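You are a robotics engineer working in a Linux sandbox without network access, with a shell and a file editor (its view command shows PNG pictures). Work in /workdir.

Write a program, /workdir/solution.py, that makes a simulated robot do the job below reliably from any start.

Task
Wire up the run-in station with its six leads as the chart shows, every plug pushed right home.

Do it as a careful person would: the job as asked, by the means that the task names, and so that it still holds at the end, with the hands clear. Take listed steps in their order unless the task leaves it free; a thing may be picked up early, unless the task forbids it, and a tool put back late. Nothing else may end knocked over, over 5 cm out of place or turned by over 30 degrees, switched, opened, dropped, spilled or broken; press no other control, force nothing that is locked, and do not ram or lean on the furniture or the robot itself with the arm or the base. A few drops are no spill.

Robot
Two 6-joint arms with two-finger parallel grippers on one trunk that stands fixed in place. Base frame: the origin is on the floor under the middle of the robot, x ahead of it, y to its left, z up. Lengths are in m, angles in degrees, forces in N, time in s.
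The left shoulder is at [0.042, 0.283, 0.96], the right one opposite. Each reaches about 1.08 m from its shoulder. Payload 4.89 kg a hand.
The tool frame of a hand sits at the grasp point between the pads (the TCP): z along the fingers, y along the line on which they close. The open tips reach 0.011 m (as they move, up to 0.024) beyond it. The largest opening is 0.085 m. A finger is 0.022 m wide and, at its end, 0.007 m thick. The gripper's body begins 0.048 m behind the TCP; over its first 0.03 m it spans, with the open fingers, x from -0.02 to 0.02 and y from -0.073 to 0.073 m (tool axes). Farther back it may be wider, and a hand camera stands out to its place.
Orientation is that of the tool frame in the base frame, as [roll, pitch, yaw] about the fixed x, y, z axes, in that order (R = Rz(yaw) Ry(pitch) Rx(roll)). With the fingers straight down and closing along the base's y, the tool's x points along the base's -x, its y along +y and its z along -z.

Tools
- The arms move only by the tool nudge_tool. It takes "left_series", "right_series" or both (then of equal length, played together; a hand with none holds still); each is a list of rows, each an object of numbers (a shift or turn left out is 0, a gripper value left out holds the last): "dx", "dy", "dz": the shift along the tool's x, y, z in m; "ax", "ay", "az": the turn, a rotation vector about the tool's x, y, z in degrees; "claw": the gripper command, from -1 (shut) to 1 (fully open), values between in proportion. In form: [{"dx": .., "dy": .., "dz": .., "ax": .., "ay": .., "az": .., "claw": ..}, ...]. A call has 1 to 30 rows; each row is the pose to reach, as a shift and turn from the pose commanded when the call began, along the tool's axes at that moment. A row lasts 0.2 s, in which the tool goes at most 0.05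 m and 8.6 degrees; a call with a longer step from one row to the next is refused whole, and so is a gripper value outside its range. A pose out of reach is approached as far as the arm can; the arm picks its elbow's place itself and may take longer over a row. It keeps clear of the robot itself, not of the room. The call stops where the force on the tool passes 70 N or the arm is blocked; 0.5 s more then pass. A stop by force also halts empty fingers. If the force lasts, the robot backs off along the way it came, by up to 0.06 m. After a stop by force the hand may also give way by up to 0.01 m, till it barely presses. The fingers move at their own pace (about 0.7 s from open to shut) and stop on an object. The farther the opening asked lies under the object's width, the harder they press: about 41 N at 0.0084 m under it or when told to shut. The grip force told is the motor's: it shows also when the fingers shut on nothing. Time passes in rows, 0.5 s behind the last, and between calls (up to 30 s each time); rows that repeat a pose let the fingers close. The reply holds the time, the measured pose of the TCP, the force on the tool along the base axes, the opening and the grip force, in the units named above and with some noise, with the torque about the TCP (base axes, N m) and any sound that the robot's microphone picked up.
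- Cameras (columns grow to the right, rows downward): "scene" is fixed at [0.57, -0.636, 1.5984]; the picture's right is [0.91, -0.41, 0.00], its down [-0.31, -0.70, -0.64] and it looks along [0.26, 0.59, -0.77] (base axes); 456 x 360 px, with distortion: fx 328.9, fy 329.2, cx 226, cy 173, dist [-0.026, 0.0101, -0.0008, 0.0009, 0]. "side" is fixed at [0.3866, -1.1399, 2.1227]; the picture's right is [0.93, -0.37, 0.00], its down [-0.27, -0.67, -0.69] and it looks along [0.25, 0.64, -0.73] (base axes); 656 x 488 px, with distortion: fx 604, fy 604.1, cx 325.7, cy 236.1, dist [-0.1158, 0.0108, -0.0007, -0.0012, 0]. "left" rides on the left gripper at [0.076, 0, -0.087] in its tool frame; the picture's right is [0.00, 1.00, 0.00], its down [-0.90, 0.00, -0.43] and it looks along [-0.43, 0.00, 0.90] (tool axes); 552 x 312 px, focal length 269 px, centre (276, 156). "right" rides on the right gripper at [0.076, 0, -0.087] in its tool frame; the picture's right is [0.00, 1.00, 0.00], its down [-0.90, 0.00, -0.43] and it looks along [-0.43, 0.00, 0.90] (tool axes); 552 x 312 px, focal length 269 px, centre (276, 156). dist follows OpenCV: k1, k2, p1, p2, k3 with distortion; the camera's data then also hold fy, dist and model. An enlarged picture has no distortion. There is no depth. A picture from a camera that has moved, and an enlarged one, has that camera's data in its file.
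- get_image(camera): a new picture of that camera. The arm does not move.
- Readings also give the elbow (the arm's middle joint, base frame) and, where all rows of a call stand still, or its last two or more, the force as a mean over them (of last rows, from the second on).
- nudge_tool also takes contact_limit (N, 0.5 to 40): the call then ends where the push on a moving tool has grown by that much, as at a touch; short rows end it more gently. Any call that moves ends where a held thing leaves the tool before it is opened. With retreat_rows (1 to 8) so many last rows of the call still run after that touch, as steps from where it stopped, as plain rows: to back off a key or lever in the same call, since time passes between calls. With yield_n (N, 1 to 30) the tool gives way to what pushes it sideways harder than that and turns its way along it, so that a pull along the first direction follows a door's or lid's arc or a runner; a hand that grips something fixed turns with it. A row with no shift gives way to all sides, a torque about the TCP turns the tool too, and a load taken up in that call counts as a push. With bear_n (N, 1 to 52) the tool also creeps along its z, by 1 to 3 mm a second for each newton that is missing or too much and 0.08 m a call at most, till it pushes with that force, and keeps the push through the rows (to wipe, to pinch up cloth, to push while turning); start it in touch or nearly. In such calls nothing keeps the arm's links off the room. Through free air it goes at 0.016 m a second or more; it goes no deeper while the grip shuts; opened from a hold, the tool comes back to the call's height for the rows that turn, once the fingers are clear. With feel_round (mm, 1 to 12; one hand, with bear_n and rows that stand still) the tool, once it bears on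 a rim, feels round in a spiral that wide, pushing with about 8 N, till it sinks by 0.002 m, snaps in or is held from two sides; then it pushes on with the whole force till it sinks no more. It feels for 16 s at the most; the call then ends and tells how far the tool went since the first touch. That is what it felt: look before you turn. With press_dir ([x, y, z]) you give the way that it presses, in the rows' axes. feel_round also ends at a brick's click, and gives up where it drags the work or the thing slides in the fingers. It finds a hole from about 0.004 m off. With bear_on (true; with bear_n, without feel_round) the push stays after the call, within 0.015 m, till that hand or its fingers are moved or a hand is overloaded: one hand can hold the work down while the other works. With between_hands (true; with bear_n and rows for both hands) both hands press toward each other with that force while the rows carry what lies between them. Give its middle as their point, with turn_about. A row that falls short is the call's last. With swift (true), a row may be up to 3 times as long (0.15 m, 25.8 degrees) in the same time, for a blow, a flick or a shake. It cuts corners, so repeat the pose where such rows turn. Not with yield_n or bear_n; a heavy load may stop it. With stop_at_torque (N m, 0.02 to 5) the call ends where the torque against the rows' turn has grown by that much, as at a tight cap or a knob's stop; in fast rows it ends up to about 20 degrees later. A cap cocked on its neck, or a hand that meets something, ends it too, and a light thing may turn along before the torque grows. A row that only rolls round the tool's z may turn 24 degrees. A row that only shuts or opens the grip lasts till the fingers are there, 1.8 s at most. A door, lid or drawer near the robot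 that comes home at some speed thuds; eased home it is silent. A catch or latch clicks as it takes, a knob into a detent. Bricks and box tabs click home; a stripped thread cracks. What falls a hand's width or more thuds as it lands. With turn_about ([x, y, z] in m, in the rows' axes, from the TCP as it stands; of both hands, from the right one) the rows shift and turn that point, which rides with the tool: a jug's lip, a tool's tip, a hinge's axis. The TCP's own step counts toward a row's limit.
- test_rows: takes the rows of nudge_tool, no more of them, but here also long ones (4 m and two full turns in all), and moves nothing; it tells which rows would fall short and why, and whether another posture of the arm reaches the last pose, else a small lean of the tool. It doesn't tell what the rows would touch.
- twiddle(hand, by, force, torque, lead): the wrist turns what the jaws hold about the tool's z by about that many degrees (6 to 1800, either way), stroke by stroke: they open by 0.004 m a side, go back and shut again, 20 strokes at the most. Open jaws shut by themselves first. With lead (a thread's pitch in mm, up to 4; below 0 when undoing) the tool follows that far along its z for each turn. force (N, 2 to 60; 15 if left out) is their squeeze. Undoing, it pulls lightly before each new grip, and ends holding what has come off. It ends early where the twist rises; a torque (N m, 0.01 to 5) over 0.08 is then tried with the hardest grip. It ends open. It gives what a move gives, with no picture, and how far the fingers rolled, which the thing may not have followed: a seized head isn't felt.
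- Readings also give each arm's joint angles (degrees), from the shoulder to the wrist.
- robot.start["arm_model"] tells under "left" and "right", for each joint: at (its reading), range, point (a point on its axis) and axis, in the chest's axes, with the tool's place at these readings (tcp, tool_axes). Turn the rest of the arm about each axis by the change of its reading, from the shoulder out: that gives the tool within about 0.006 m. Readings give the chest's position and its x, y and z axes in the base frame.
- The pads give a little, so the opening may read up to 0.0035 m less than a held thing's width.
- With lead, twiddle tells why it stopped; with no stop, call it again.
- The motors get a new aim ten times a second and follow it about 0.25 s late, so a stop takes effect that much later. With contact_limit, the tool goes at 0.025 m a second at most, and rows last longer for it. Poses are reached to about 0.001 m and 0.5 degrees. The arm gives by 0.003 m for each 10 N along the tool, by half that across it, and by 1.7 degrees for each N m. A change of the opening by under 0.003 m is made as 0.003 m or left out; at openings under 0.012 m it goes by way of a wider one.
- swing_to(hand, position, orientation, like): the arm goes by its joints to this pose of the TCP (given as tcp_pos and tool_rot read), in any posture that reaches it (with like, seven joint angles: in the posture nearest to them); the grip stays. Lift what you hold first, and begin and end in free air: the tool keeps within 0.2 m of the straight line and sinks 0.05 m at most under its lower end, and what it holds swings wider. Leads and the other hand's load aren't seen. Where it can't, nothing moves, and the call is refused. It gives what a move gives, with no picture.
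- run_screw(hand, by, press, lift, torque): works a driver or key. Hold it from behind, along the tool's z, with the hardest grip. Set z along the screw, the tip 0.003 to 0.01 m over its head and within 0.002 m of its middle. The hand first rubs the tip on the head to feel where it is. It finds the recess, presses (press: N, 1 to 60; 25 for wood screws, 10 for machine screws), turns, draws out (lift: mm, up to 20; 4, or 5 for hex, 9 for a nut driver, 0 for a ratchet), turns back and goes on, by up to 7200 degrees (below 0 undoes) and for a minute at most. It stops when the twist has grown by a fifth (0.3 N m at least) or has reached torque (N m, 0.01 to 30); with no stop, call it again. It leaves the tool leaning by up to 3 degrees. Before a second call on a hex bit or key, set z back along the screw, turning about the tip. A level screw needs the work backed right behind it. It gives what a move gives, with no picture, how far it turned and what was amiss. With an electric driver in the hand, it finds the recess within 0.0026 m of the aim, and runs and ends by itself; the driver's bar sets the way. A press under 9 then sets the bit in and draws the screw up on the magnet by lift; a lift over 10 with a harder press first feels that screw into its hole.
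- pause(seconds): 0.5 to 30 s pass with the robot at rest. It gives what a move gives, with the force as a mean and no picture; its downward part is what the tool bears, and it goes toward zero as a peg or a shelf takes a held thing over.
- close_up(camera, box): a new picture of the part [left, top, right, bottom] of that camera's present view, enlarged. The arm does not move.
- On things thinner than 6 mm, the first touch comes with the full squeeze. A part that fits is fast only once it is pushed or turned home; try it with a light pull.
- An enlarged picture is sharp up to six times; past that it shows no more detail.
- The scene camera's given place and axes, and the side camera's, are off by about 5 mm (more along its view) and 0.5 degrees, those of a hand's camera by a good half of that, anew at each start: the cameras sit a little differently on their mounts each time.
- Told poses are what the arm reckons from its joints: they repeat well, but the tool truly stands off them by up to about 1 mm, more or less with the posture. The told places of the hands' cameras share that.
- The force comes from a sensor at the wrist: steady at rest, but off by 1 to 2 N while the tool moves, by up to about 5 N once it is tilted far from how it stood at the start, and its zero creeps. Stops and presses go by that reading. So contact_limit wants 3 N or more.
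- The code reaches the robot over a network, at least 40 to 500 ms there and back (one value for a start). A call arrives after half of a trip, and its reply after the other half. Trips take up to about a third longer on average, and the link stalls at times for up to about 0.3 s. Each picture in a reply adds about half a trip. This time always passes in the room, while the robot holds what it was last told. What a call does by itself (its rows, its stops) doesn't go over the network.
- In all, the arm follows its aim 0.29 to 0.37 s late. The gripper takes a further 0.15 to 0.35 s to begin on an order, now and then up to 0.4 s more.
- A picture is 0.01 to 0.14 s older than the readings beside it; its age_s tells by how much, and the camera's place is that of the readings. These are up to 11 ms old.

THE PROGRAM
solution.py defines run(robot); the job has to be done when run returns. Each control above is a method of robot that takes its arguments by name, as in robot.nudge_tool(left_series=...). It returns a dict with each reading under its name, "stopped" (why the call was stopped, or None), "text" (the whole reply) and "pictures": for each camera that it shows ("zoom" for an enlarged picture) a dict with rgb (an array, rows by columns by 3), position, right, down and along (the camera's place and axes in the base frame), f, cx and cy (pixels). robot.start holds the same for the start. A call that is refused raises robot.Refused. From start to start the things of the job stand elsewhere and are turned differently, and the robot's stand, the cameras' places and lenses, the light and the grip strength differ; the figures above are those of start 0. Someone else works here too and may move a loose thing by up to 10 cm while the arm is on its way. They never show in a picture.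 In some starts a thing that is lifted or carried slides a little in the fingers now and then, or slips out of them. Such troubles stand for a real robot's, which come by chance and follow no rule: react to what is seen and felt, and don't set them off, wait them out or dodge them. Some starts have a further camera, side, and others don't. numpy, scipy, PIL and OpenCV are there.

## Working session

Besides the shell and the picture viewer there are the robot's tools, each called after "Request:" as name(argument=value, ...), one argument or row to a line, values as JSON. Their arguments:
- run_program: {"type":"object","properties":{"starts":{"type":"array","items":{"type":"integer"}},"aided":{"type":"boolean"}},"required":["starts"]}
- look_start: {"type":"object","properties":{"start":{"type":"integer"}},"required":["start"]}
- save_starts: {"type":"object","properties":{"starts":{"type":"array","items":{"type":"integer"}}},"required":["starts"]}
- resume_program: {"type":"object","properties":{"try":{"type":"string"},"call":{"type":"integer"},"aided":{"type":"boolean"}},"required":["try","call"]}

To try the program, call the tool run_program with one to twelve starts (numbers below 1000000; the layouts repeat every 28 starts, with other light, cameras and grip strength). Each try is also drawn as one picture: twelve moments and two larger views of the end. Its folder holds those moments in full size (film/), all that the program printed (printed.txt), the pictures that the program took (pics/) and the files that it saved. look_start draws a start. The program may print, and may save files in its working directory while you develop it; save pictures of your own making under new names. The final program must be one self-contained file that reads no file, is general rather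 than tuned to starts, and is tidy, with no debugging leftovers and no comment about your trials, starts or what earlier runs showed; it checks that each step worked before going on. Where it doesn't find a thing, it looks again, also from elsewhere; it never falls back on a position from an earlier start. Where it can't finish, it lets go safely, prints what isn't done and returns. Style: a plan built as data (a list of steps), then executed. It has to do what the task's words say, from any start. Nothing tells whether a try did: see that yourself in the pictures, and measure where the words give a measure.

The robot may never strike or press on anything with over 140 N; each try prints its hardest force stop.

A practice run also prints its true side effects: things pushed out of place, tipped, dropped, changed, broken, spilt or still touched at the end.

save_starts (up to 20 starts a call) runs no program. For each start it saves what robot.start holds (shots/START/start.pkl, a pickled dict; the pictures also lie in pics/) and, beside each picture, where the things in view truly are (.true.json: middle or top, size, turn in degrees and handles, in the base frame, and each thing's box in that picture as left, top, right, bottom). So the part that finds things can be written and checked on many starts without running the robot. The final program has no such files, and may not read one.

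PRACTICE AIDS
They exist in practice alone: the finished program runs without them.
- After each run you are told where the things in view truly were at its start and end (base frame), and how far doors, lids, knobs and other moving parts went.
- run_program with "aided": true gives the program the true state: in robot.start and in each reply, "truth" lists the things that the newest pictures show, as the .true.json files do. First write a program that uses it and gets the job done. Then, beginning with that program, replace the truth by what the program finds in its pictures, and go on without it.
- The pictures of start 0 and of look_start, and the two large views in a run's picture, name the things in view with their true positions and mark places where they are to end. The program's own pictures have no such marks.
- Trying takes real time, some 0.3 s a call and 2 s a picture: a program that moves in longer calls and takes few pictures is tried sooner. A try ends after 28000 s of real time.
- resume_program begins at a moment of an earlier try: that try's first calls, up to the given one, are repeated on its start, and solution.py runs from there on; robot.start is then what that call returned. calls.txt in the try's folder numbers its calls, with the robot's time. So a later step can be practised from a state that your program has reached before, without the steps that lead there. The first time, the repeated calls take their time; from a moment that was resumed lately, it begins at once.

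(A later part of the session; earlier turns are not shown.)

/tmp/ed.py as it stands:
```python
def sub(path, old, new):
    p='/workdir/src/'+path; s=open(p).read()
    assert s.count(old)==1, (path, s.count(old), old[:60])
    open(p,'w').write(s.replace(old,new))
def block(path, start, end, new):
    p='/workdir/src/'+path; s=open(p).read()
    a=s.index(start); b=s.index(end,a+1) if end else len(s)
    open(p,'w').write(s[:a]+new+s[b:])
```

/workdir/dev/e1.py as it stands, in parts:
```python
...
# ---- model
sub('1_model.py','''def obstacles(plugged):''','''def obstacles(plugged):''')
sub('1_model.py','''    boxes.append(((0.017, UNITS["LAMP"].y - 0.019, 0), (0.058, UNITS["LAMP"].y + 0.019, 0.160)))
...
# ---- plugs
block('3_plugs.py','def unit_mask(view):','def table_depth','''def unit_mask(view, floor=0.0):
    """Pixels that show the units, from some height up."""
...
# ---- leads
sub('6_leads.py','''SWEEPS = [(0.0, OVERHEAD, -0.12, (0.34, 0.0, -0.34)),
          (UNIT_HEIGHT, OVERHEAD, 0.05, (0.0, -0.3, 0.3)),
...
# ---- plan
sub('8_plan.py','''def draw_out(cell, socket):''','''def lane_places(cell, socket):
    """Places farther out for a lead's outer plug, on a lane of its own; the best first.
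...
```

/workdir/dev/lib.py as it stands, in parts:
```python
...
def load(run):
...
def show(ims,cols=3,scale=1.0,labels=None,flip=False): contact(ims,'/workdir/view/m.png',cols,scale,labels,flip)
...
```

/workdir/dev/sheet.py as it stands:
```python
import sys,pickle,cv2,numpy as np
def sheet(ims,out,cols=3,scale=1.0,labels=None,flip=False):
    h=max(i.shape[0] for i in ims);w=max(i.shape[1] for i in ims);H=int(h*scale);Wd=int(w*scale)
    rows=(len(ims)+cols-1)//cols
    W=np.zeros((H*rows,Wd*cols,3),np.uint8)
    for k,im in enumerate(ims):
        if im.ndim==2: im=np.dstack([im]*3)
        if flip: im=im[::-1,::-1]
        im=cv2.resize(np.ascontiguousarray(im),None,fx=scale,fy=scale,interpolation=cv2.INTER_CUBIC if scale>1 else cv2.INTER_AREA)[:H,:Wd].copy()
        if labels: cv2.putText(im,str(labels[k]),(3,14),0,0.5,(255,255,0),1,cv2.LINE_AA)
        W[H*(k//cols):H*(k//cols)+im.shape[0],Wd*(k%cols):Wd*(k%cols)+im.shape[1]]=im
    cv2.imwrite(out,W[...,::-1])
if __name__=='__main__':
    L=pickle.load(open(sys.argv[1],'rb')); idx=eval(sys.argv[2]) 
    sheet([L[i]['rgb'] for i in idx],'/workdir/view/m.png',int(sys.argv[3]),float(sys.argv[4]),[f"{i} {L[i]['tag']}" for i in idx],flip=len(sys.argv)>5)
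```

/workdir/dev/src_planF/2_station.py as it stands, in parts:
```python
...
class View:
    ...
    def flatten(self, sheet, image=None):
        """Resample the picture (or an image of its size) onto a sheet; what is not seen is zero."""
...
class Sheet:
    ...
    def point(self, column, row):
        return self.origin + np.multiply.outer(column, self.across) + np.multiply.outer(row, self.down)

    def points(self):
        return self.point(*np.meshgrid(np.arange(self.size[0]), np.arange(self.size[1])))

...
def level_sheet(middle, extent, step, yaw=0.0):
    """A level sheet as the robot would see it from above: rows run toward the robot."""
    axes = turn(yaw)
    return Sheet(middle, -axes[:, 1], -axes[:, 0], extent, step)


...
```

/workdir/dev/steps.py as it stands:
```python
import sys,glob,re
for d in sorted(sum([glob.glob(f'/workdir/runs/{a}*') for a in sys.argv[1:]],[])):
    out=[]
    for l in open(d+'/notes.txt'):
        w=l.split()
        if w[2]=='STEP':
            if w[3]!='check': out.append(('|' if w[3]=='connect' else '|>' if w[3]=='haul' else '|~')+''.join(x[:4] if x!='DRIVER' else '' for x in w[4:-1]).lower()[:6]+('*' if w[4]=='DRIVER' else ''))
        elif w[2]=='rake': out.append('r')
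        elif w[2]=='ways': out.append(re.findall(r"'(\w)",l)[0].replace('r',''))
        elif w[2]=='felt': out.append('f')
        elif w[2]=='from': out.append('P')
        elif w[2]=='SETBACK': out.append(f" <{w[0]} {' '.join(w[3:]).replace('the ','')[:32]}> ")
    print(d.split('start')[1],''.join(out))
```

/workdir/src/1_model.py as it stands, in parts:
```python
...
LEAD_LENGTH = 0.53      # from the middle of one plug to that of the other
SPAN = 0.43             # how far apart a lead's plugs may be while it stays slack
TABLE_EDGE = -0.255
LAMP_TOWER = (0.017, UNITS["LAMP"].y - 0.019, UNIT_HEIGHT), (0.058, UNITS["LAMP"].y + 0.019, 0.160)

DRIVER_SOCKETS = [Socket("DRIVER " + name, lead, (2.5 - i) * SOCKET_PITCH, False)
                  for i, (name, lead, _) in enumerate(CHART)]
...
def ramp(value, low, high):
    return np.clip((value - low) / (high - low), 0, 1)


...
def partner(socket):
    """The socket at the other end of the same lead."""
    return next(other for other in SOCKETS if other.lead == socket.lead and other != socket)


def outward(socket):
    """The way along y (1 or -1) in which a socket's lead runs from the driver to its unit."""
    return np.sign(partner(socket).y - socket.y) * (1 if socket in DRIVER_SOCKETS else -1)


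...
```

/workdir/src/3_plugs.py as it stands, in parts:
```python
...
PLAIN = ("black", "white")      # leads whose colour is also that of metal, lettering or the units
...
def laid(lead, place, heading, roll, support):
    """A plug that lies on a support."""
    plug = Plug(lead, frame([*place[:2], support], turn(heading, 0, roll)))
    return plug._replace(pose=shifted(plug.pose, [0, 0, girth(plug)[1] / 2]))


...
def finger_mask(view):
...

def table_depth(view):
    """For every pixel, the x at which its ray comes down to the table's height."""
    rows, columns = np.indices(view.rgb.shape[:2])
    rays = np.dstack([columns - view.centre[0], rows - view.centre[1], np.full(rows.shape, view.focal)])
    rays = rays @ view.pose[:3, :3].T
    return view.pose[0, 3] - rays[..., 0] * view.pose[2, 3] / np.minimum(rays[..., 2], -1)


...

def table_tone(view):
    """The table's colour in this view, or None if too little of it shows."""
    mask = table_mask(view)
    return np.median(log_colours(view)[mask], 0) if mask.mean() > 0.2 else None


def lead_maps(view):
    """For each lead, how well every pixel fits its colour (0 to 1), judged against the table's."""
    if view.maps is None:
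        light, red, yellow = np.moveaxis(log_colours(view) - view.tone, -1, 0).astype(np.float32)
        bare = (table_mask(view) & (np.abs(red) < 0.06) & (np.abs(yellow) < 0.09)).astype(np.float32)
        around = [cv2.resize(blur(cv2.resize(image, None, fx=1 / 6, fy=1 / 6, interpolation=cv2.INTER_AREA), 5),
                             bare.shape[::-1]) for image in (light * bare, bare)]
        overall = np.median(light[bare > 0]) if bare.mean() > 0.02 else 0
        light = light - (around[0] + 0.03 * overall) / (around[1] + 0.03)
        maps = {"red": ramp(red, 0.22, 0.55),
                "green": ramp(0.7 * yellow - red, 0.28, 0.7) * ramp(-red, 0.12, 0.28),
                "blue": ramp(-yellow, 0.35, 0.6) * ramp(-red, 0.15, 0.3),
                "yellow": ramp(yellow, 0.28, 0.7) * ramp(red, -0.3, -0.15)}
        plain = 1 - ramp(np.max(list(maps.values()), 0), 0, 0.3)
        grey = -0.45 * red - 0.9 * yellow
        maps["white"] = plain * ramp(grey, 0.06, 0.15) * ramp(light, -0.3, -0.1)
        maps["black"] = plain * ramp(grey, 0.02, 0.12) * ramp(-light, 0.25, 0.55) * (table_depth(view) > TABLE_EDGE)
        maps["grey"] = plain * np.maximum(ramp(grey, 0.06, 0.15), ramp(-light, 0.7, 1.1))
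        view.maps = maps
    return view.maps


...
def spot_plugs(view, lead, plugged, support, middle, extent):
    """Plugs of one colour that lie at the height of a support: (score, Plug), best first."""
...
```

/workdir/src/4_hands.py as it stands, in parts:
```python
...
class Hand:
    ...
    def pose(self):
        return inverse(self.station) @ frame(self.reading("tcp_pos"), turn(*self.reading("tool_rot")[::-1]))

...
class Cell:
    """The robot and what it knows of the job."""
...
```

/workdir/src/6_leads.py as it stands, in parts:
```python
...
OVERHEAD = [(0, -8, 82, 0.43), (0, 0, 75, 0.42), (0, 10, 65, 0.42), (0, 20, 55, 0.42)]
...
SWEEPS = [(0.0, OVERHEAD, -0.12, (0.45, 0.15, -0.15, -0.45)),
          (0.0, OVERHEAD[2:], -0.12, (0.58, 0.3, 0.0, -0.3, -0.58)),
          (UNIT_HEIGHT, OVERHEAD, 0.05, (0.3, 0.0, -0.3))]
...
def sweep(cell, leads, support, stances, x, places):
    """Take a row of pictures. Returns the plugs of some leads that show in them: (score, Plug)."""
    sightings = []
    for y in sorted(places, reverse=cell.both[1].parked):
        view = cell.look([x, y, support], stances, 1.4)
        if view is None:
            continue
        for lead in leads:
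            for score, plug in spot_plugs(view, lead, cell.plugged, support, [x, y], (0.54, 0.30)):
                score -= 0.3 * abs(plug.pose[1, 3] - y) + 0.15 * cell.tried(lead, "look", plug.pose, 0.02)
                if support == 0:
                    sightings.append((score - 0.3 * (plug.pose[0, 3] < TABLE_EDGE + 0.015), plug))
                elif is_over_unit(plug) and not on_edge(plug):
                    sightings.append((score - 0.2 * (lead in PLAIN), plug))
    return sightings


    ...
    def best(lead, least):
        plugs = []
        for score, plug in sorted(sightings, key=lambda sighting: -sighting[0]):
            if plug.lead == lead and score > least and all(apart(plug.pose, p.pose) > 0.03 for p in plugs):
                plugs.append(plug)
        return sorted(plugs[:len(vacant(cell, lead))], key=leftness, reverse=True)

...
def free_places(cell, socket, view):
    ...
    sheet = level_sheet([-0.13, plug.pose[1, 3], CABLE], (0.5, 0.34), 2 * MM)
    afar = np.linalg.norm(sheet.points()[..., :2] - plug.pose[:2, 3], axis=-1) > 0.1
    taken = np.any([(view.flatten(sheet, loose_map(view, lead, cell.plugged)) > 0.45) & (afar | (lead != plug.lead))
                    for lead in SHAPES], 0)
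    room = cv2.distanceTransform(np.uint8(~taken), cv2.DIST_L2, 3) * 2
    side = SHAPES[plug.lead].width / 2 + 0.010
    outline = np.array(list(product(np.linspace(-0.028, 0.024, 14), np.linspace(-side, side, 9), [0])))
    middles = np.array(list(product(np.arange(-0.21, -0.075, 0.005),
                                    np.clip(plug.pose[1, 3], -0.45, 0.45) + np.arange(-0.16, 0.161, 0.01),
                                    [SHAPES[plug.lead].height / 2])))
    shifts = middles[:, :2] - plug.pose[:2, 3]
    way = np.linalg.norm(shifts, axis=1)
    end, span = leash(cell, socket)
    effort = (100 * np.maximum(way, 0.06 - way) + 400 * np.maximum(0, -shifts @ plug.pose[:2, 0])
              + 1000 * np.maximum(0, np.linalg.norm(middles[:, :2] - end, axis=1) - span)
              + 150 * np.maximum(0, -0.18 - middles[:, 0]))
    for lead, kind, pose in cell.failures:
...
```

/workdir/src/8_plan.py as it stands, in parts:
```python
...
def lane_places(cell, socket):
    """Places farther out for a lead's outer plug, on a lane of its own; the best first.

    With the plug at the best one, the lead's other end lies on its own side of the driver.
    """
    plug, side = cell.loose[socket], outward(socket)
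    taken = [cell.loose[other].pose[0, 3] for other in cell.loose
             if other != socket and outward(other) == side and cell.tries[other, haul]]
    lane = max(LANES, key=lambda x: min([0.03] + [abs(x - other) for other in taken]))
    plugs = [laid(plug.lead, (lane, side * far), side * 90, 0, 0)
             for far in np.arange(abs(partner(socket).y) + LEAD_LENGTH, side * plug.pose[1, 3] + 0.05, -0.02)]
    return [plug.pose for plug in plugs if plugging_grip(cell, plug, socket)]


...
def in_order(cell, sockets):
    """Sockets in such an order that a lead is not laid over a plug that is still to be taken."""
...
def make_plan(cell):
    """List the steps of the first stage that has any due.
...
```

View /workdir/view/m.png

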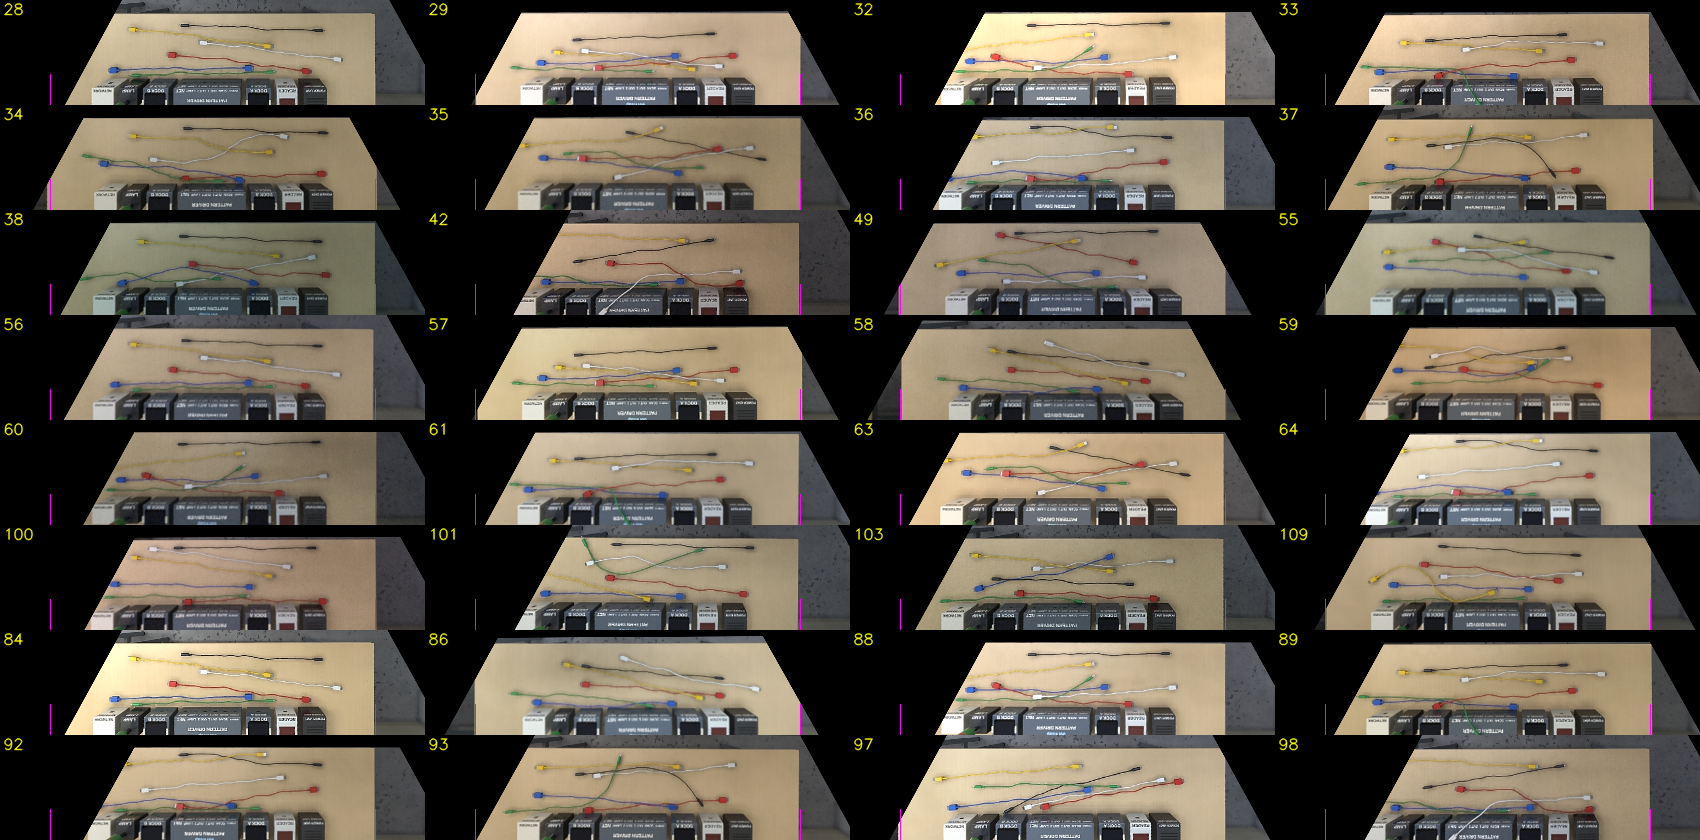

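```bash
cd /workdir/dev && cat > e2.py <<'E'
from ed import *
sub('1_model.py','''TABLE_EDGE = -0.255
''','''TABLE_EDGE = -0.255
TABLE_END = 0.647
''')
block('3_plugs.py','def table_depth(view):','def table_tone','''def within_table(x, y):
    """How far places lie inside the table's front edge and ends."""
    return np.minimum(x - TABLE_EDGE, TABLE_END - np.abs(y))


def table_places(view):
    """For every pixel, the x and y at which its ray comes down to the table's height."""
    rows, columns = np.indices(view.rgb.shape[:2])
    rays = np.dstack([columns - view.centre[0], rows - view.centre[1], np.full(rows.shape, view.focal)])
    rays = rays @ view.pose[:3, :3].T
    return [view.pose[axis, 3] - rays[..., axis] * view.pose[2, 3] / np.minimum(rays[..., 2], -1) for axis in (0, 1)]


def table_mask(view):
    """Pixels that look down on the strip of table in front of the units."""
    x, y = table_places(view)
    return (within_table(x, y) > 0.005) & (x < -0.005) & ~finger_mask(view)


''')
sub('3_plugs.py','''        maps["black"] = plain * ramp(grey, 0.02, 0.12) * ramp(-light, 0.25, 0.55) * (table_depth(view) > TABLE_EDGE)
''','''        maps["black"] = plain * ramp(grey, 0.02, 0.12) * ramp(-light, 0.25, 0.55)
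        for lead in PLAIN:
            maps[lead] *= within_table(*table_places(view)) > 0
''')
sub('6_leads.py','(0.58, 0.3, 0.0, -0.3, -0.58)','(0.52, 0.27, 0.0, -0.27, -0.52)')
sub('6_leads.py','(plug.pose[0, 3] < TABLE_EDGE + 0.015)','(within_table(*plug.pose[:2, 3]) < 0.015)')
sub('6_leads.py','np.clip(plug.pose[1, 3], -0.45, 0.45) + np.arange(-0.16','np.clip(plug.pose[1, 3], -0.43, 0.43) + np.arange(-0.16')
sub('8_plan.py','''    plugs = [laid(plug.lead, (lane, side * far), side * 90, 0, 0)
             for far in np.arange(abs(partner(socket).y) + LEAD_LENGTH, side * plug.pose[1, 3] + 0.05, -0.02)]''','''    farthest = abs(partner(socket).y) + LEAD_LENGTH - 0.025
    plugs = [laid(plug.lead, (lane, side * far), side * 90, 0, 0)
             for far in np.arange(farthest, side * plug.pose[1, 3] + 0.05, -0.02)]''')
E
python e2.py && cd .. && ./build.sh && cat > dev/t20.py <<'E'
from lib import *
def note(*a): pass
V=load(sys.argv[1]); S={}
class R: start={}; 
cell=Cell(R); cell.located=True
for v in V:
    if 'calibrate' not in v.tag and 'locate' not in v.tag: S[v.side]=v.station
for h in cell.both:
    if h.side in S: h.station=S[h.side]; cell.hands.append(h)
views=[v for v in V if 'survey' in v.tag][:3]
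import lib
def fake(cell,leads,support,stances,x,places):
    out=[]
    if support or stances is not OVERHEAD: return out
    for v in views:
        for lead in leads: out+=spot_plugs(v,lead,set(),0,v.point,(.54,.3))
    return out
lib.sweep=fake
t=time.time(); P=make_plan(cell); print(time.time()-t)
for st in P:
    cell.wing=outward(st.socket); cell.tries[st.socket,st.action]+=1
    pl=lane_places(cell,st.socket); print(st.action.__name__,st.socket.name,cell.loose[st.socket].pose[:2,3]*1e3,len(pl),pl[0][:2,3]*1e3 if pl else None)
    if pl: cell.loose[st.socket]=cell.loose[st.socket]._replace(pose=pl[0])
print([s.name for s in in_order(cell,[s for s in cell.loose if s in DRIVER_SOCKETS])])
E
cd dev; for r in 019_start84 019_start86 019_start109; do python t20.py $r | grep -v survey; done
```

```text
2.971078634262085
haul NETWORK [-195. -311.] 12 [-180. -600.]
haul DOCK B [ -32. -388.] 5 [-135. -524.]
haul LAMP [ -12. -302.] 11 [ -90. -562.]
haul POWER UNIT [-190.  424.] 7 [-180.  600.]
haul READER [-76. 496.] 1 [-135.  562.]
haul DOCK A [-29. 373.] 6 [-90. 524.]
['DRIVER NET', 'DRIVER POWER', 'DRIVER SCAN', 'DRIVER OUT 2', 'DRIVER LAMP', 'DRIVER OUT 1']
2.860038995742798
haul NETWORK [-170. -270.] 15 [-180. -600.]
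haul LAMP [ -57. -487.] 2 [-135. -562.]
haul DOCK B [ -22. -398.] 4 [ -90. -524.]
haul POWER UNIT [-118.  320.] 12 [-180.  600.]
haul READER [-75. 463.] 3 [-135.  562.]
haul DOCK A [-49. 323.] 8 [-90. 524.]
['DRIVER NET', 'DRIVER POWER', 'DRIVER LAMP', 'DRIVER SCAN', 'DRIVER OUT 2', 'DRIVER OUT 1']
2.7367987632751465
haul NETWORK [ -93. -449.] 6 [-180. -600.]
haul DOCK B [ -70. -374.] 5 [-135. -524.]
haul LAMP [  -5. -403.] 6 [ -90. -562.]
haul POWER UNIT [-188.  348.] 11 [-180.  600.]
haul READER [-114.  356.] 8 [-135.  562.]
haul DOCK A [-87. 275.] 10 [-90. 524.]
['DRIVER POWER', 'DRIVER NET', 'DRIVER OUT 1', 'DRIVER SCAN', 'DRIVER LAMP', 'DRIVER OUT 2']
```

Request:
run_program(
  starts=[84,88,92,93,100,109],
  aided=true,
)

```text
start 84: the program ran to its end; ended at 2088 s after 929 calls; force stops 0; side effects: none; picture: runs/020_start84/film.png
truly, at the start (base frame, m): black station lead middle [0.689, 0.108, 0.743]; black lead plug middle [0.699, 0.373, 0.746], turned -2.0 degrees; black lead plug middle [0.678, -0.157, 0.746], turned 178.0 degrees; white station lead middle [0.78, 0.182, 0.742]; white lead plug middle [0.812, 0.446, 0.744], turned -7.0 degrees; white lead plug middle [0.747, -0.081, 0.744], turned 173.0 degrees; blue station lead middle [0.851, -0.172, 0.743]; blue lead plug middle [0.847, 0.094, 0.745], turned 1.0 degrees; blue lead plug middle [0.855, -0.437, 0.745], turned -179.0 degrees; red station lead middle [0.825, 0.058, 0.743]; red lead plug middle [0.859, 0.322, 0.745], turned -7.0 degrees; red lead plug middle [0.795, -0.206, 0.745], turned 173.0 degrees; green station lead middle [0.87, -0.087, 0.743]; green lead plug middle [0.862, 0.181, 0.745], turned 1.0 degrees; green lead plug middle [0.876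, -0.354, 0.745], turned -179.0 degrees; yellow station lead middle [0.726, -0.096, 0.743]
truly, at the end (base frame, m): black station lead middle [0.752, 0.187, 0.756]; black lead plug middle [0.874, 0.335, 0.774], turned -90.0 degrees; black lead plug middle [0.874, 0.045, 0.774], turned -90.0 degrees; white station lead middle [0.748, 0.137, 0.755]; white lead plug middle [0.874, 0.235, 0.774], turned -90.0 degrees; white lead plug middle [0.874, 0.007, 0.774], turned -90.0 degrees; blue station lead middle [0.745, -0.147, 0.754]; blue lead plug middle [0.874, -0.031, 0.774], turned -90.0 degrees; blue lead plug middle [0.874, -0.233, 0.774], turned -89.0 degrees; red station lead middle [0.758, 0.064, 0.754]; red lead plug middle [0.874, 0.133, 0.774], turned -91.0 degrees; red lead plug middle [0.874, -0.069, 0.774], turned -90.0 degrees; green station lead middle [0.754, -0.213, 0.755]; green lead plug middle [0.877, -0.107, 0.774], turned 90.0 degrees; green lead plug middle [0.877, -0.33, 0.774], turned 88.0 degrees; yellow station lead middle [0.778, -0.277, 0.759]
All twelve plugs are home.
t 2088 snaps 12 {'rake': 6, 'move aside': 13, 'brushed': 1, 'SETBACK': 4}

start 88: the program ran to its end; ended at 1686 s after 791 calls; force stops 0; side effects: none; picture: runs/020_start88/film.png
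truly, at the start (base frame, m): black station lead middle [0.628, 0.044, 0.743]; black lead plug middle [0.623, 0.309, 0.746], turned 1.0 degrees; black lead plug middle [0.63, -0.221, 0.746], turned -179.0 degrees; white station lead middle [0.783, 0.071, 0.743]; white lead plug middle [0.759, 0.335, 0.744], turned 6.0 degrees; white lead plug middle [0.797, -0.194, 0.747], turned -177.0 degrees; blue station lead middle [0.773, -0.198, 0.743]; blue lead plug middle [0.758, 0.066, 0.745], turned 8.0 degrees; blue lead plug middle [0.771, -0.464, 0.745], turned 179.0 degrees; red station lead middle [0.807, -0.103, 0.743]; red lead plug middle [0.825, 0.161, 0.745], turned -4.0 degrees; red lead plug middle [0.755, -0.362, 0.746], turned 163.0 degrees; green station lead middle [0.8, -0.242, 0.744]; green lead plug middle [0.724, 0.008, 0.745], turned 33.0 degrees; green lead plug middle [0.812, -0.508, 0.745], turned 179.0 degrees; yellow station lead middle [0.699, -0.262, 0.743]
truly, at the end (base frame, m): black station lead middle [0.702, 0.138, 0.756]; black lead plug middle [0.824, 0.285, 0.774], turned -90.0 degrees; black lead plug middle [0.824, -0.005, 0.774], turned -90.0 degrees; white station lead middle [0.702, 0.099, 0.752]; white lead plug middle [0.824, 0.185, 0.774], turned -90.0 degrees; white lead plug middle [0.824, -0.043, 0.774], turned -90.0 degrees; blue station lead middle [0.715, -0.234, 0.756]; blue lead plug middle [0.824, -0.081, 0.774], turned -89.0 degrees; blue lead plug middle [0.824, -0.283, 0.774], turned -90.0 degrees; red station lead middle [0.698, -0.023, 0.759]; red lead plug middle [0.824, 0.083, 0.774], turned -90.0 degrees; red lead plug middle [0.824, -0.12, 0.774], turned -89.0 degrees; green station lead middle [0.708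, -0.294, 0.757]; green lead plug middle [0.827, -0.157, 0.774], turned -90.0 degrees; green lead plug middle [0.827, -0.38, 0.774], turned -90.0 degrees; yellow station lead middle [0.702, -0.334, 0.755]
All twelve plugs are home.
t 1686 snaps 12 {'rake': 2, 'move aside': 12, 'brushed': 2, 'SETBACK': 5}

start 92: the program ran to its end; ended at 1312 s after 620 calls; force stops 0; side effects: none; picture: runs/020_start92/film.png
truly, at the start (base frame, m): black station lead middle [0.632, 0.057, 0.743]; black lead plug middle [0.65, 0.32, 0.746], turned -4.0 degrees; black lead plug middle [0.611, -0.205, 0.746], turned -176.0 degrees; white station lead middle [0.726, -0.091, 0.742]; white lead plug middle [0.702, 0.173, 0.744], turned 5.0 degrees; white lead plug middle [0.75, -0.356, 0.744], turned -175.0 degrees; blue station lead middle [0.797, -0.283, 0.743]; blue lead plug middle [0.81, -0.019, 0.747], turned -7.0 degrees; blue lead plug middle [0.814, -0.547, 0.745], turned -176.0 degrees; red station lead middle [0.787, 0.042, 0.743]; red lead plug middle [0.749, 0.305, 0.745], turned 5.0 degrees; red lead plug middle [0.813, -0.219, 0.747], turned 173.0 degrees; green station lead middle [0.826, -0.188, 0.743]; green lead plug middle [0.822, 0.08, 0.745], turned 1.0 degrees; green lead plug middle [0.828, -0.456, 0.745], turned -179.0 degrees; yellow station lead middle [0.63, -0.171, 0.744]
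truly, at the end (base frame, m): black station lead middle [0.702, 0.136, 0.756]; black lead plug middle [0.824, 0.285, 0.774], turned -90.0 degrees; black lead plug middle [0.824, -0.005, 0.774], turned -90.0 degrees; white station lead middle [0.698, 0.087, 0.756]; white lead plug middle [0.824, 0.185, 0.774], turned -91.0 degrees; white lead plug middle [0.824, -0.043, 0.774], turned -90.0 degrees; blue station lead middle [0.692, -0.181, 0.754]; blue lead plug middle [0.824, -0.081, 0.774], turned -90.0 degrees; blue lead plug middle [0.824, -0.283, 0.774], turned -90.0 degrees; red station lead middle [0.709, 0.012, 0.753]; red lead plug middle [0.824, 0.083, 0.774], turned -90.0 degrees; red lead plug middle [0.824, -0.119, 0.774], turned -90.0 degrees; green station lead middle [0.701, -0.293, 0.753]; green lead plug middle [0.827, -0.157, 0.774], turned -90.0 degrees; green lead plug middle [0.827, -0.38, 0.774], turned -90.0 degrees; yellow station lead middle [0.701, -0.334, 0.757]
All twelve plugs are home.
t 1312 snaps 12 {'rake': 4, 'move aside': 8}

start 93: the program ran to its end; ended at 1549 s after 680 calls; force stops 0; side effects: none; picture: runs/020_start93/film.png
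truly, at the start (base frame, m): black station lead middle [0.735, 0.032, 0.745]; black lead plug middle [0.842, 0.252, 0.75], turned -54.0 degrees; black lead plug middle [0.734, -0.226, 0.746], turned -177.0 degrees; white station lead middle [0.721, 0.11, 0.742]; white lead plug middle [0.695, 0.374, 0.744], turned 6.0 degrees; white lead plug middle [0.739, -0.155, 0.744], turned -172.0 degrees; blue station lead middle [0.838, -0.123, 0.743]; blue lead plug middle [0.861, 0.142, 0.748], turned -5.0 degrees; blue lead plug middle [0.819, -0.388, 0.745], turned 176.0 degrees; red station lead middle [0.856, 0.076, 0.743]; red lead plug middle [0.834, 0.341, 0.745], turned 4.0 degrees; red lead plug middle [0.876, -0.189, 0.745], turned -179.0 degrees; green station lead middle [0.835, -0.249, 0.744]; green lead plug middle [0.675, -0.07, 0.746], turned 72.0 degrees; green lead plug middle [0.885, -0.503, 0.746], turned -176.0 degrees; yellow station lead middle [0.701, -0.111, 0.743]
truly, at the end (base frame, m): black station lead middle [0.752, 0.245, 0.755]; black lead plug middle [0.873, 0.385, 0.773], turned 90.0 degrees; black lead plug middle [0.874, 0.095, 0.774], turned 90.0 degrees; white station lead middle [0.744, 0.165, 0.756]; white lead plug middle [0.874, 0.285, 0.774], turned -90.0 degrees; white lead plug middle [0.874, 0.057, 0.774], turned -90.0 degrees; blue station lead middle [0.742, -0.079, 0.754]; blue lead plug middle [0.874, 0.019, 0.774], turned -90.0 degrees; blue lead plug middle [0.874, -0.183, 0.774], turned -90.0 degrees; red station lead middle [0.752, 0.103, 0.753]; red lead plug middle [0.874, 0.183, 0.774], turned -91.0 degrees; red lead plug middle [0.874, -0.019, 0.774], turned -90.0 degrees; green station lead middle [0.749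, -0.191, 0.754]; green lead plug middle [0.877, -0.057, 0.774], turned -90.0 degrees; green lead plug middle [0.877, -0.28, 0.774], turned -90.0 degrees; yellow station lead middle [0.751, -0.233, 0.756]
All twelve plugs are home.
t 1548 snaps 12 {'move aside': 12, 'SETBACK': 1}

start 100: the program ran to its end; ended at 1455 s after 638 calls; force stops 0; side effects: none; picture: runs/020_start100/film.png
truly, at the start (base frame, m): black station lead middle [0.616, 0.029, 0.743]; black lead plug middle [0.616, 0.294, 0.746], turned 0.0 degrees; black lead plug middle [0.614, -0.236, 0.746], turned 180.0 degrees; white station lead middle [0.654, -0.07, 0.742]; white lead plug middle [0.69, 0.193, 0.744], turned -8.0 degrees; white lead plug middle [0.618, -0.333, 0.744], turned 172.0 degrees; blue station lead middle [0.763, -0.221, 0.743]; blue lead plug middle [0.77, 0.044, 0.745], turned -1.0 degrees; blue lead plug middle [0.756, -0.486, 0.745], turned 179.0 degrees; red station lead middle [0.824, 0.069, 0.743]; red lead plug middle [0.827, 0.334, 0.745], turned -1.0 degrees; red lead plug middle [0.827, -0.196, 0.745], turned 180.0 degrees; green station lead middle [0.808, -0.244, 0.743]; green lead plug middle [0.804, 0.024, 0.745], turned 0.0 degrees; green lead plug middle [0.808, -0.512, 0.745], turned -180.0 degrees; yellow station lead middle [0.688, -0.142, 0.743]
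truly, at the end (base frame, m): black station lead middle [0.702, 0.136, 0.756]; black lead plug middle [0.824, 0.285, 0.774], turned -90.0 degrees; black lead plug middle [0.824, -0.005, 0.774], turned -90.0 degrees; white station lead middle [0.697, 0.085, 0.755]; white lead plug middle [0.824, 0.185, 0.774], turned -90.0 degrees; white lead plug middle [0.824, -0.043, 0.774], turned -90.0 degrees; blue station lead middle [0.692, -0.182, 0.753]; blue lead plug middle [0.824, -0.081, 0.774], turned -90.0 degrees; blue lead plug middle [0.824, -0.283, 0.773], turned -90.0 degrees; red station lead middle [0.707, 0.011, 0.753]; red lead plug middle [0.824, 0.083, 0.774], turned -90.0 degrees; red lead plug middle [0.824, -0.119, 0.774], turned -90.0 degrees; green station lead middle [0.7, -0.294, 0.753]; green lead plug middle [0.827, -0.157, 0.774], turned -90.0 degrees; green lead plug middle [0.827, -0.38, 0.774], turned -89.0 degrees; yellow station lead middle [0.701, -0.334, 0.757]
All twelve plugs are home.
t 1455 snaps 12 {'rake': 3, 'move aside': 9, 'brushed': 1}

start 109: the program ran to its end; ended at 1615 s after 780 calls; force stops 0; side effects: none; picture: runs/020_start109/film.png
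truly, at the start (base frame, m): black station lead middle [0.684, 0.134, 0.743]; black lead plug middle [0.701, 0.398, 0.746], turned -4.0 degrees; black lead plug middle [0.666, -0.13, 0.746], turned 176.0 degrees; white station lead middle [0.782, 0.141, 0.742]; white lead plug middle [0.774, 0.405, 0.744], turned 0.0 degrees; white lead plug middle [0.785, -0.124, 0.744], turned -178.0 degrees; blue station lead middle [0.826, -0.058, 0.743]; blue lead plug middle [0.835, 0.207, 0.745], turned -2.0 degrees; blue lead plug middle [0.818, -0.323, 0.745], turned 177.0 degrees; red station lead middle [0.767, 0.062, 0.744]; red lead plug middle [0.801, 0.325, 0.745], turned -3.0 degrees; red lead plug middle [0.737, -0.202, 0.745], turned 175.0 degrees; green station lead middle [0.879, -0.087, 0.743]; green lead plug middle [0.871, 0.181, 0.745], turned 1.0 degrees; green lead plug middle [0.883, -0.355, 0.745], turned -180.0 degrees; yellow station lead middle [0.814, -0.171, 0.745]
truly, at the end (base frame, m): black station lead middle [0.752, 0.286, 0.757]; black lead plug middle [0.874, 0.435, 0.774], turned -90.0 degrees; black lead plug middle [0.874, 0.145, 0.774], turned -90.0 degrees; white station lead middle [0.749, 0.245, 0.753]; white lead plug middle [0.874, 0.335, 0.774], turned -90.0 degrees; white lead plug middle [0.874, 0.107, 0.774], turned -90.0 degrees; blue station lead middle [0.761, -0.073, 0.757]; blue lead plug middle [0.874, 0.069, 0.774], turned -90.0 degrees; blue lead plug middle [0.874, -0.133, 0.774], turned -90.0 degrees; red station lead middle [0.748, 0.127, 0.761]; red lead plug middle [0.874, 0.233, 0.774], turned -90.0 degrees; red lead plug middle [0.874, 0.03, 0.774], turned -89.0 degrees; green station lead middle [0.757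, -0.143, 0.758]; green lead plug middle [0.877, -0.007, 0.774], turned -90.0 degrees; green lead plug middle [0.877, -0.23, 0.774], turned -90.0 degrees; yellow station lead middle [0.751, -0.187, 0.755]
All twelve plugs are home.
t 1615 snaps 12 {'rake': 1, 'move aside': 15, 'brushed': 1, 'SETBACK': 1}
```

```bash
cd /workdir/dev && python steps.py 020 && python ins.py 020 -v | cut -c1-230 | grep -v "^standing"
```

```text
100 |>netwb|>dockbb|>lampb|>poweunb|>readb|>dockab|~lamp*r|~out2*rr|net*|lamp*b|powe*|scan*|out2*b|out1*b|dockb|lamp|netw|docka|read|poweun
109 |>netwb|>dockbb|>lamprb|>poweunb|>readb|>dockab|~lamp*c|net*b|lamp*b|powe*|scan*b|out2*|out1*b <419 something lies under fingers> |~out1*b|out1*b|dockbbb|lamp|netw|dockab|read|poweun
84 |>netwb|>dockbrb|>lamprb|>poweunb|>readb|>dockarb|~lamp*r|~out1*r|powe*|scan*|out2*b <359 fingers did not shut on lead alo> |net*|lamp*b|out1*b <466 fingers did not shut on lead alo> |~out1*rc|out2*|out1*|dockbbbbb|lamp <710 green plug is no longer where it> |docka|read|poweun|netw|lampb <848 something lies under fingers> |lampb
88 |>netwb|>dockbb|>lampb <95 lead slipped out of fingers> |>lampb|>poweunb|>readb|>dockarrb|net*|lamp*b <279 something lies under fingers> |powe*|lamp*b|scan*b <373 fingers did not shut on lead alo> |out1*b <397 fingers did not shut on lead alo> |out2*b|scan*b <475 something lies under fingers> |out1*bb|scan*|dockb|lamp|netw|dockab|read|poweun
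92 |>netwb|>dockbb|>lamprb|>poweunb|>readb|>dockab|~out1*c|~lamp*r|~out2*rr|net*|lamp*|powe*|scan*|out2*|out1*|dockbb|lamp|netw|docka|read|poweun
93 |>netwb|>dockbb|>lampb|>readb|>dockab|>poweunb|>dockbb|powe*b|scan*|out2*b|net*b <348 lead slipped out of fingers> |lamp*b|out1*|net*|dockb|lamp|netw|dockab|read|poweun
yellow 12 fit mean [ 0.9 -0.   0.2 -0.1 -4.7  0.  12.2] sd [0.4 0.3 0.1 0.3 0.8 0.1 1.5] | off [-1.1 -0.2 -0.2] [0.6 0.4 0.3] felt 0 {12: 10, 26: 2}
green 12 fit mean [ 0.7 -0.   0.2  0.  -1.8  0.  10.5] sd [0.6 0.3 0.1 0.  0.5 0.2 1.7] | off [ 1.2  0.  -0.2] [1.1 0.4 0.6] felt 0 {12: 12}
black 12 fit mean [ 0.4 -0.2  0.2  0.   3.3 -0.1 15. ] sd [0.6 0.4 0.1 0.  0.3 0.1 0.8] | off [ 1.4  0.  -0.2] [1.4 0.4 0.5] felt 0 {12: 11, 26: 1}
white 12 fit mean [ 0.  -0.2  0.   0.1  2.3  0.1 10.4] sd [1.1 0.3 0.2 0.3 0.9 0.2 0.6] | off [-0.3  0.  -0.1] [1.3 0.3 0.6] felt 0 {12: 12}
red 12 fit mean [ 1.  -0.2  0.1  0.1 -1.9  0.  11. ] sd [0.6 0.3 0.1 0.4 0.7 0.2 0.4] | off [-1.  -0.1 -0.3] [0.7 0.3 0.3] felt 0 {12: 12}
blue 12 fit mean [ 1.2 -0.1  0.2  0.4 -0.7 -0.  10.1] sd [0.7 0.3 0.1 1.2 0.9 0.2 1. ] | off [-1.8  0.1 -0.1] [0.6 0.5 0.5] felt 0 {12: 12}
hover yellow [-0.4  0.1 -0.2] [0.5 0.2 0.3] [12. 14. 15.]
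hover blue [-0.7  0.   0. ] [1.  0.2 0.7] [17. 21. 28.]
hover green [-0.2  0.   0. ] [0.9 0.3 0.4] [ 8. 10. 14.]
hover black [-0.2 -0.2 -0.1] [0.9 0.3 0.3] [ 9. 17. 18.]
hover white [ 0.   0.  -0.1] [0.7 0.2 0.3] [11. 22. 30.]
hover red [-0.4 -0.1  0.2] [0.7 0.3 0.4] [16. 19. 21.]
touch [-0.9 -0.4  0.   0.6 13.6]
```

```bash
cd /workdir/dev && cat > ov.py <<'E'
from lib import *
def mosaics(run):
    V=load(run); T=[v for v in V if 'survey' in v.tag and abs(v.point[2])<.01 and min(abs(abs(v.point[1])-.15),abs(abs(v.point[1])-.45))<.01]
    G=[];out=[]
    for v in T:
        if G and v.index==G[-1][-1].index+1 and len(G[-1])<4: G[-1].append(v)
        else: G.append([v])
    for T in G:
        s=level_sheet([-.115,0,.005],(1.32,.33),.0014); P=s.points()
        im=np.zeros(s.size[::-1]+(3,),np.uint8); best=np.full(s.size[::-1],9.)
        for v in T:
            f=v.flatten(s); dd=np.abs(P[...,1]-v.point[1]); m=(f.max(-1)>0)&(dd<best); im[m]=f[m]; best[m]=dd[m]
        out.append((im,f"{run.split('start')[1]} c{T[0].call} t{T[0].clock:.0f}"))
    return out
if __name__=='__main__':
    A=[]
    for a in sys.argv[1:]:
        run,_,sel=a.partition(':'); M=mosaics(run); A+=[M[i] for i in eval(sel) if i<len(M)] if sel else M
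    show([a[0] for a in A],2,1,[a[1] for a in A])
E
python ov.py 020_start92 020_start84
```

```text
(no output)
```

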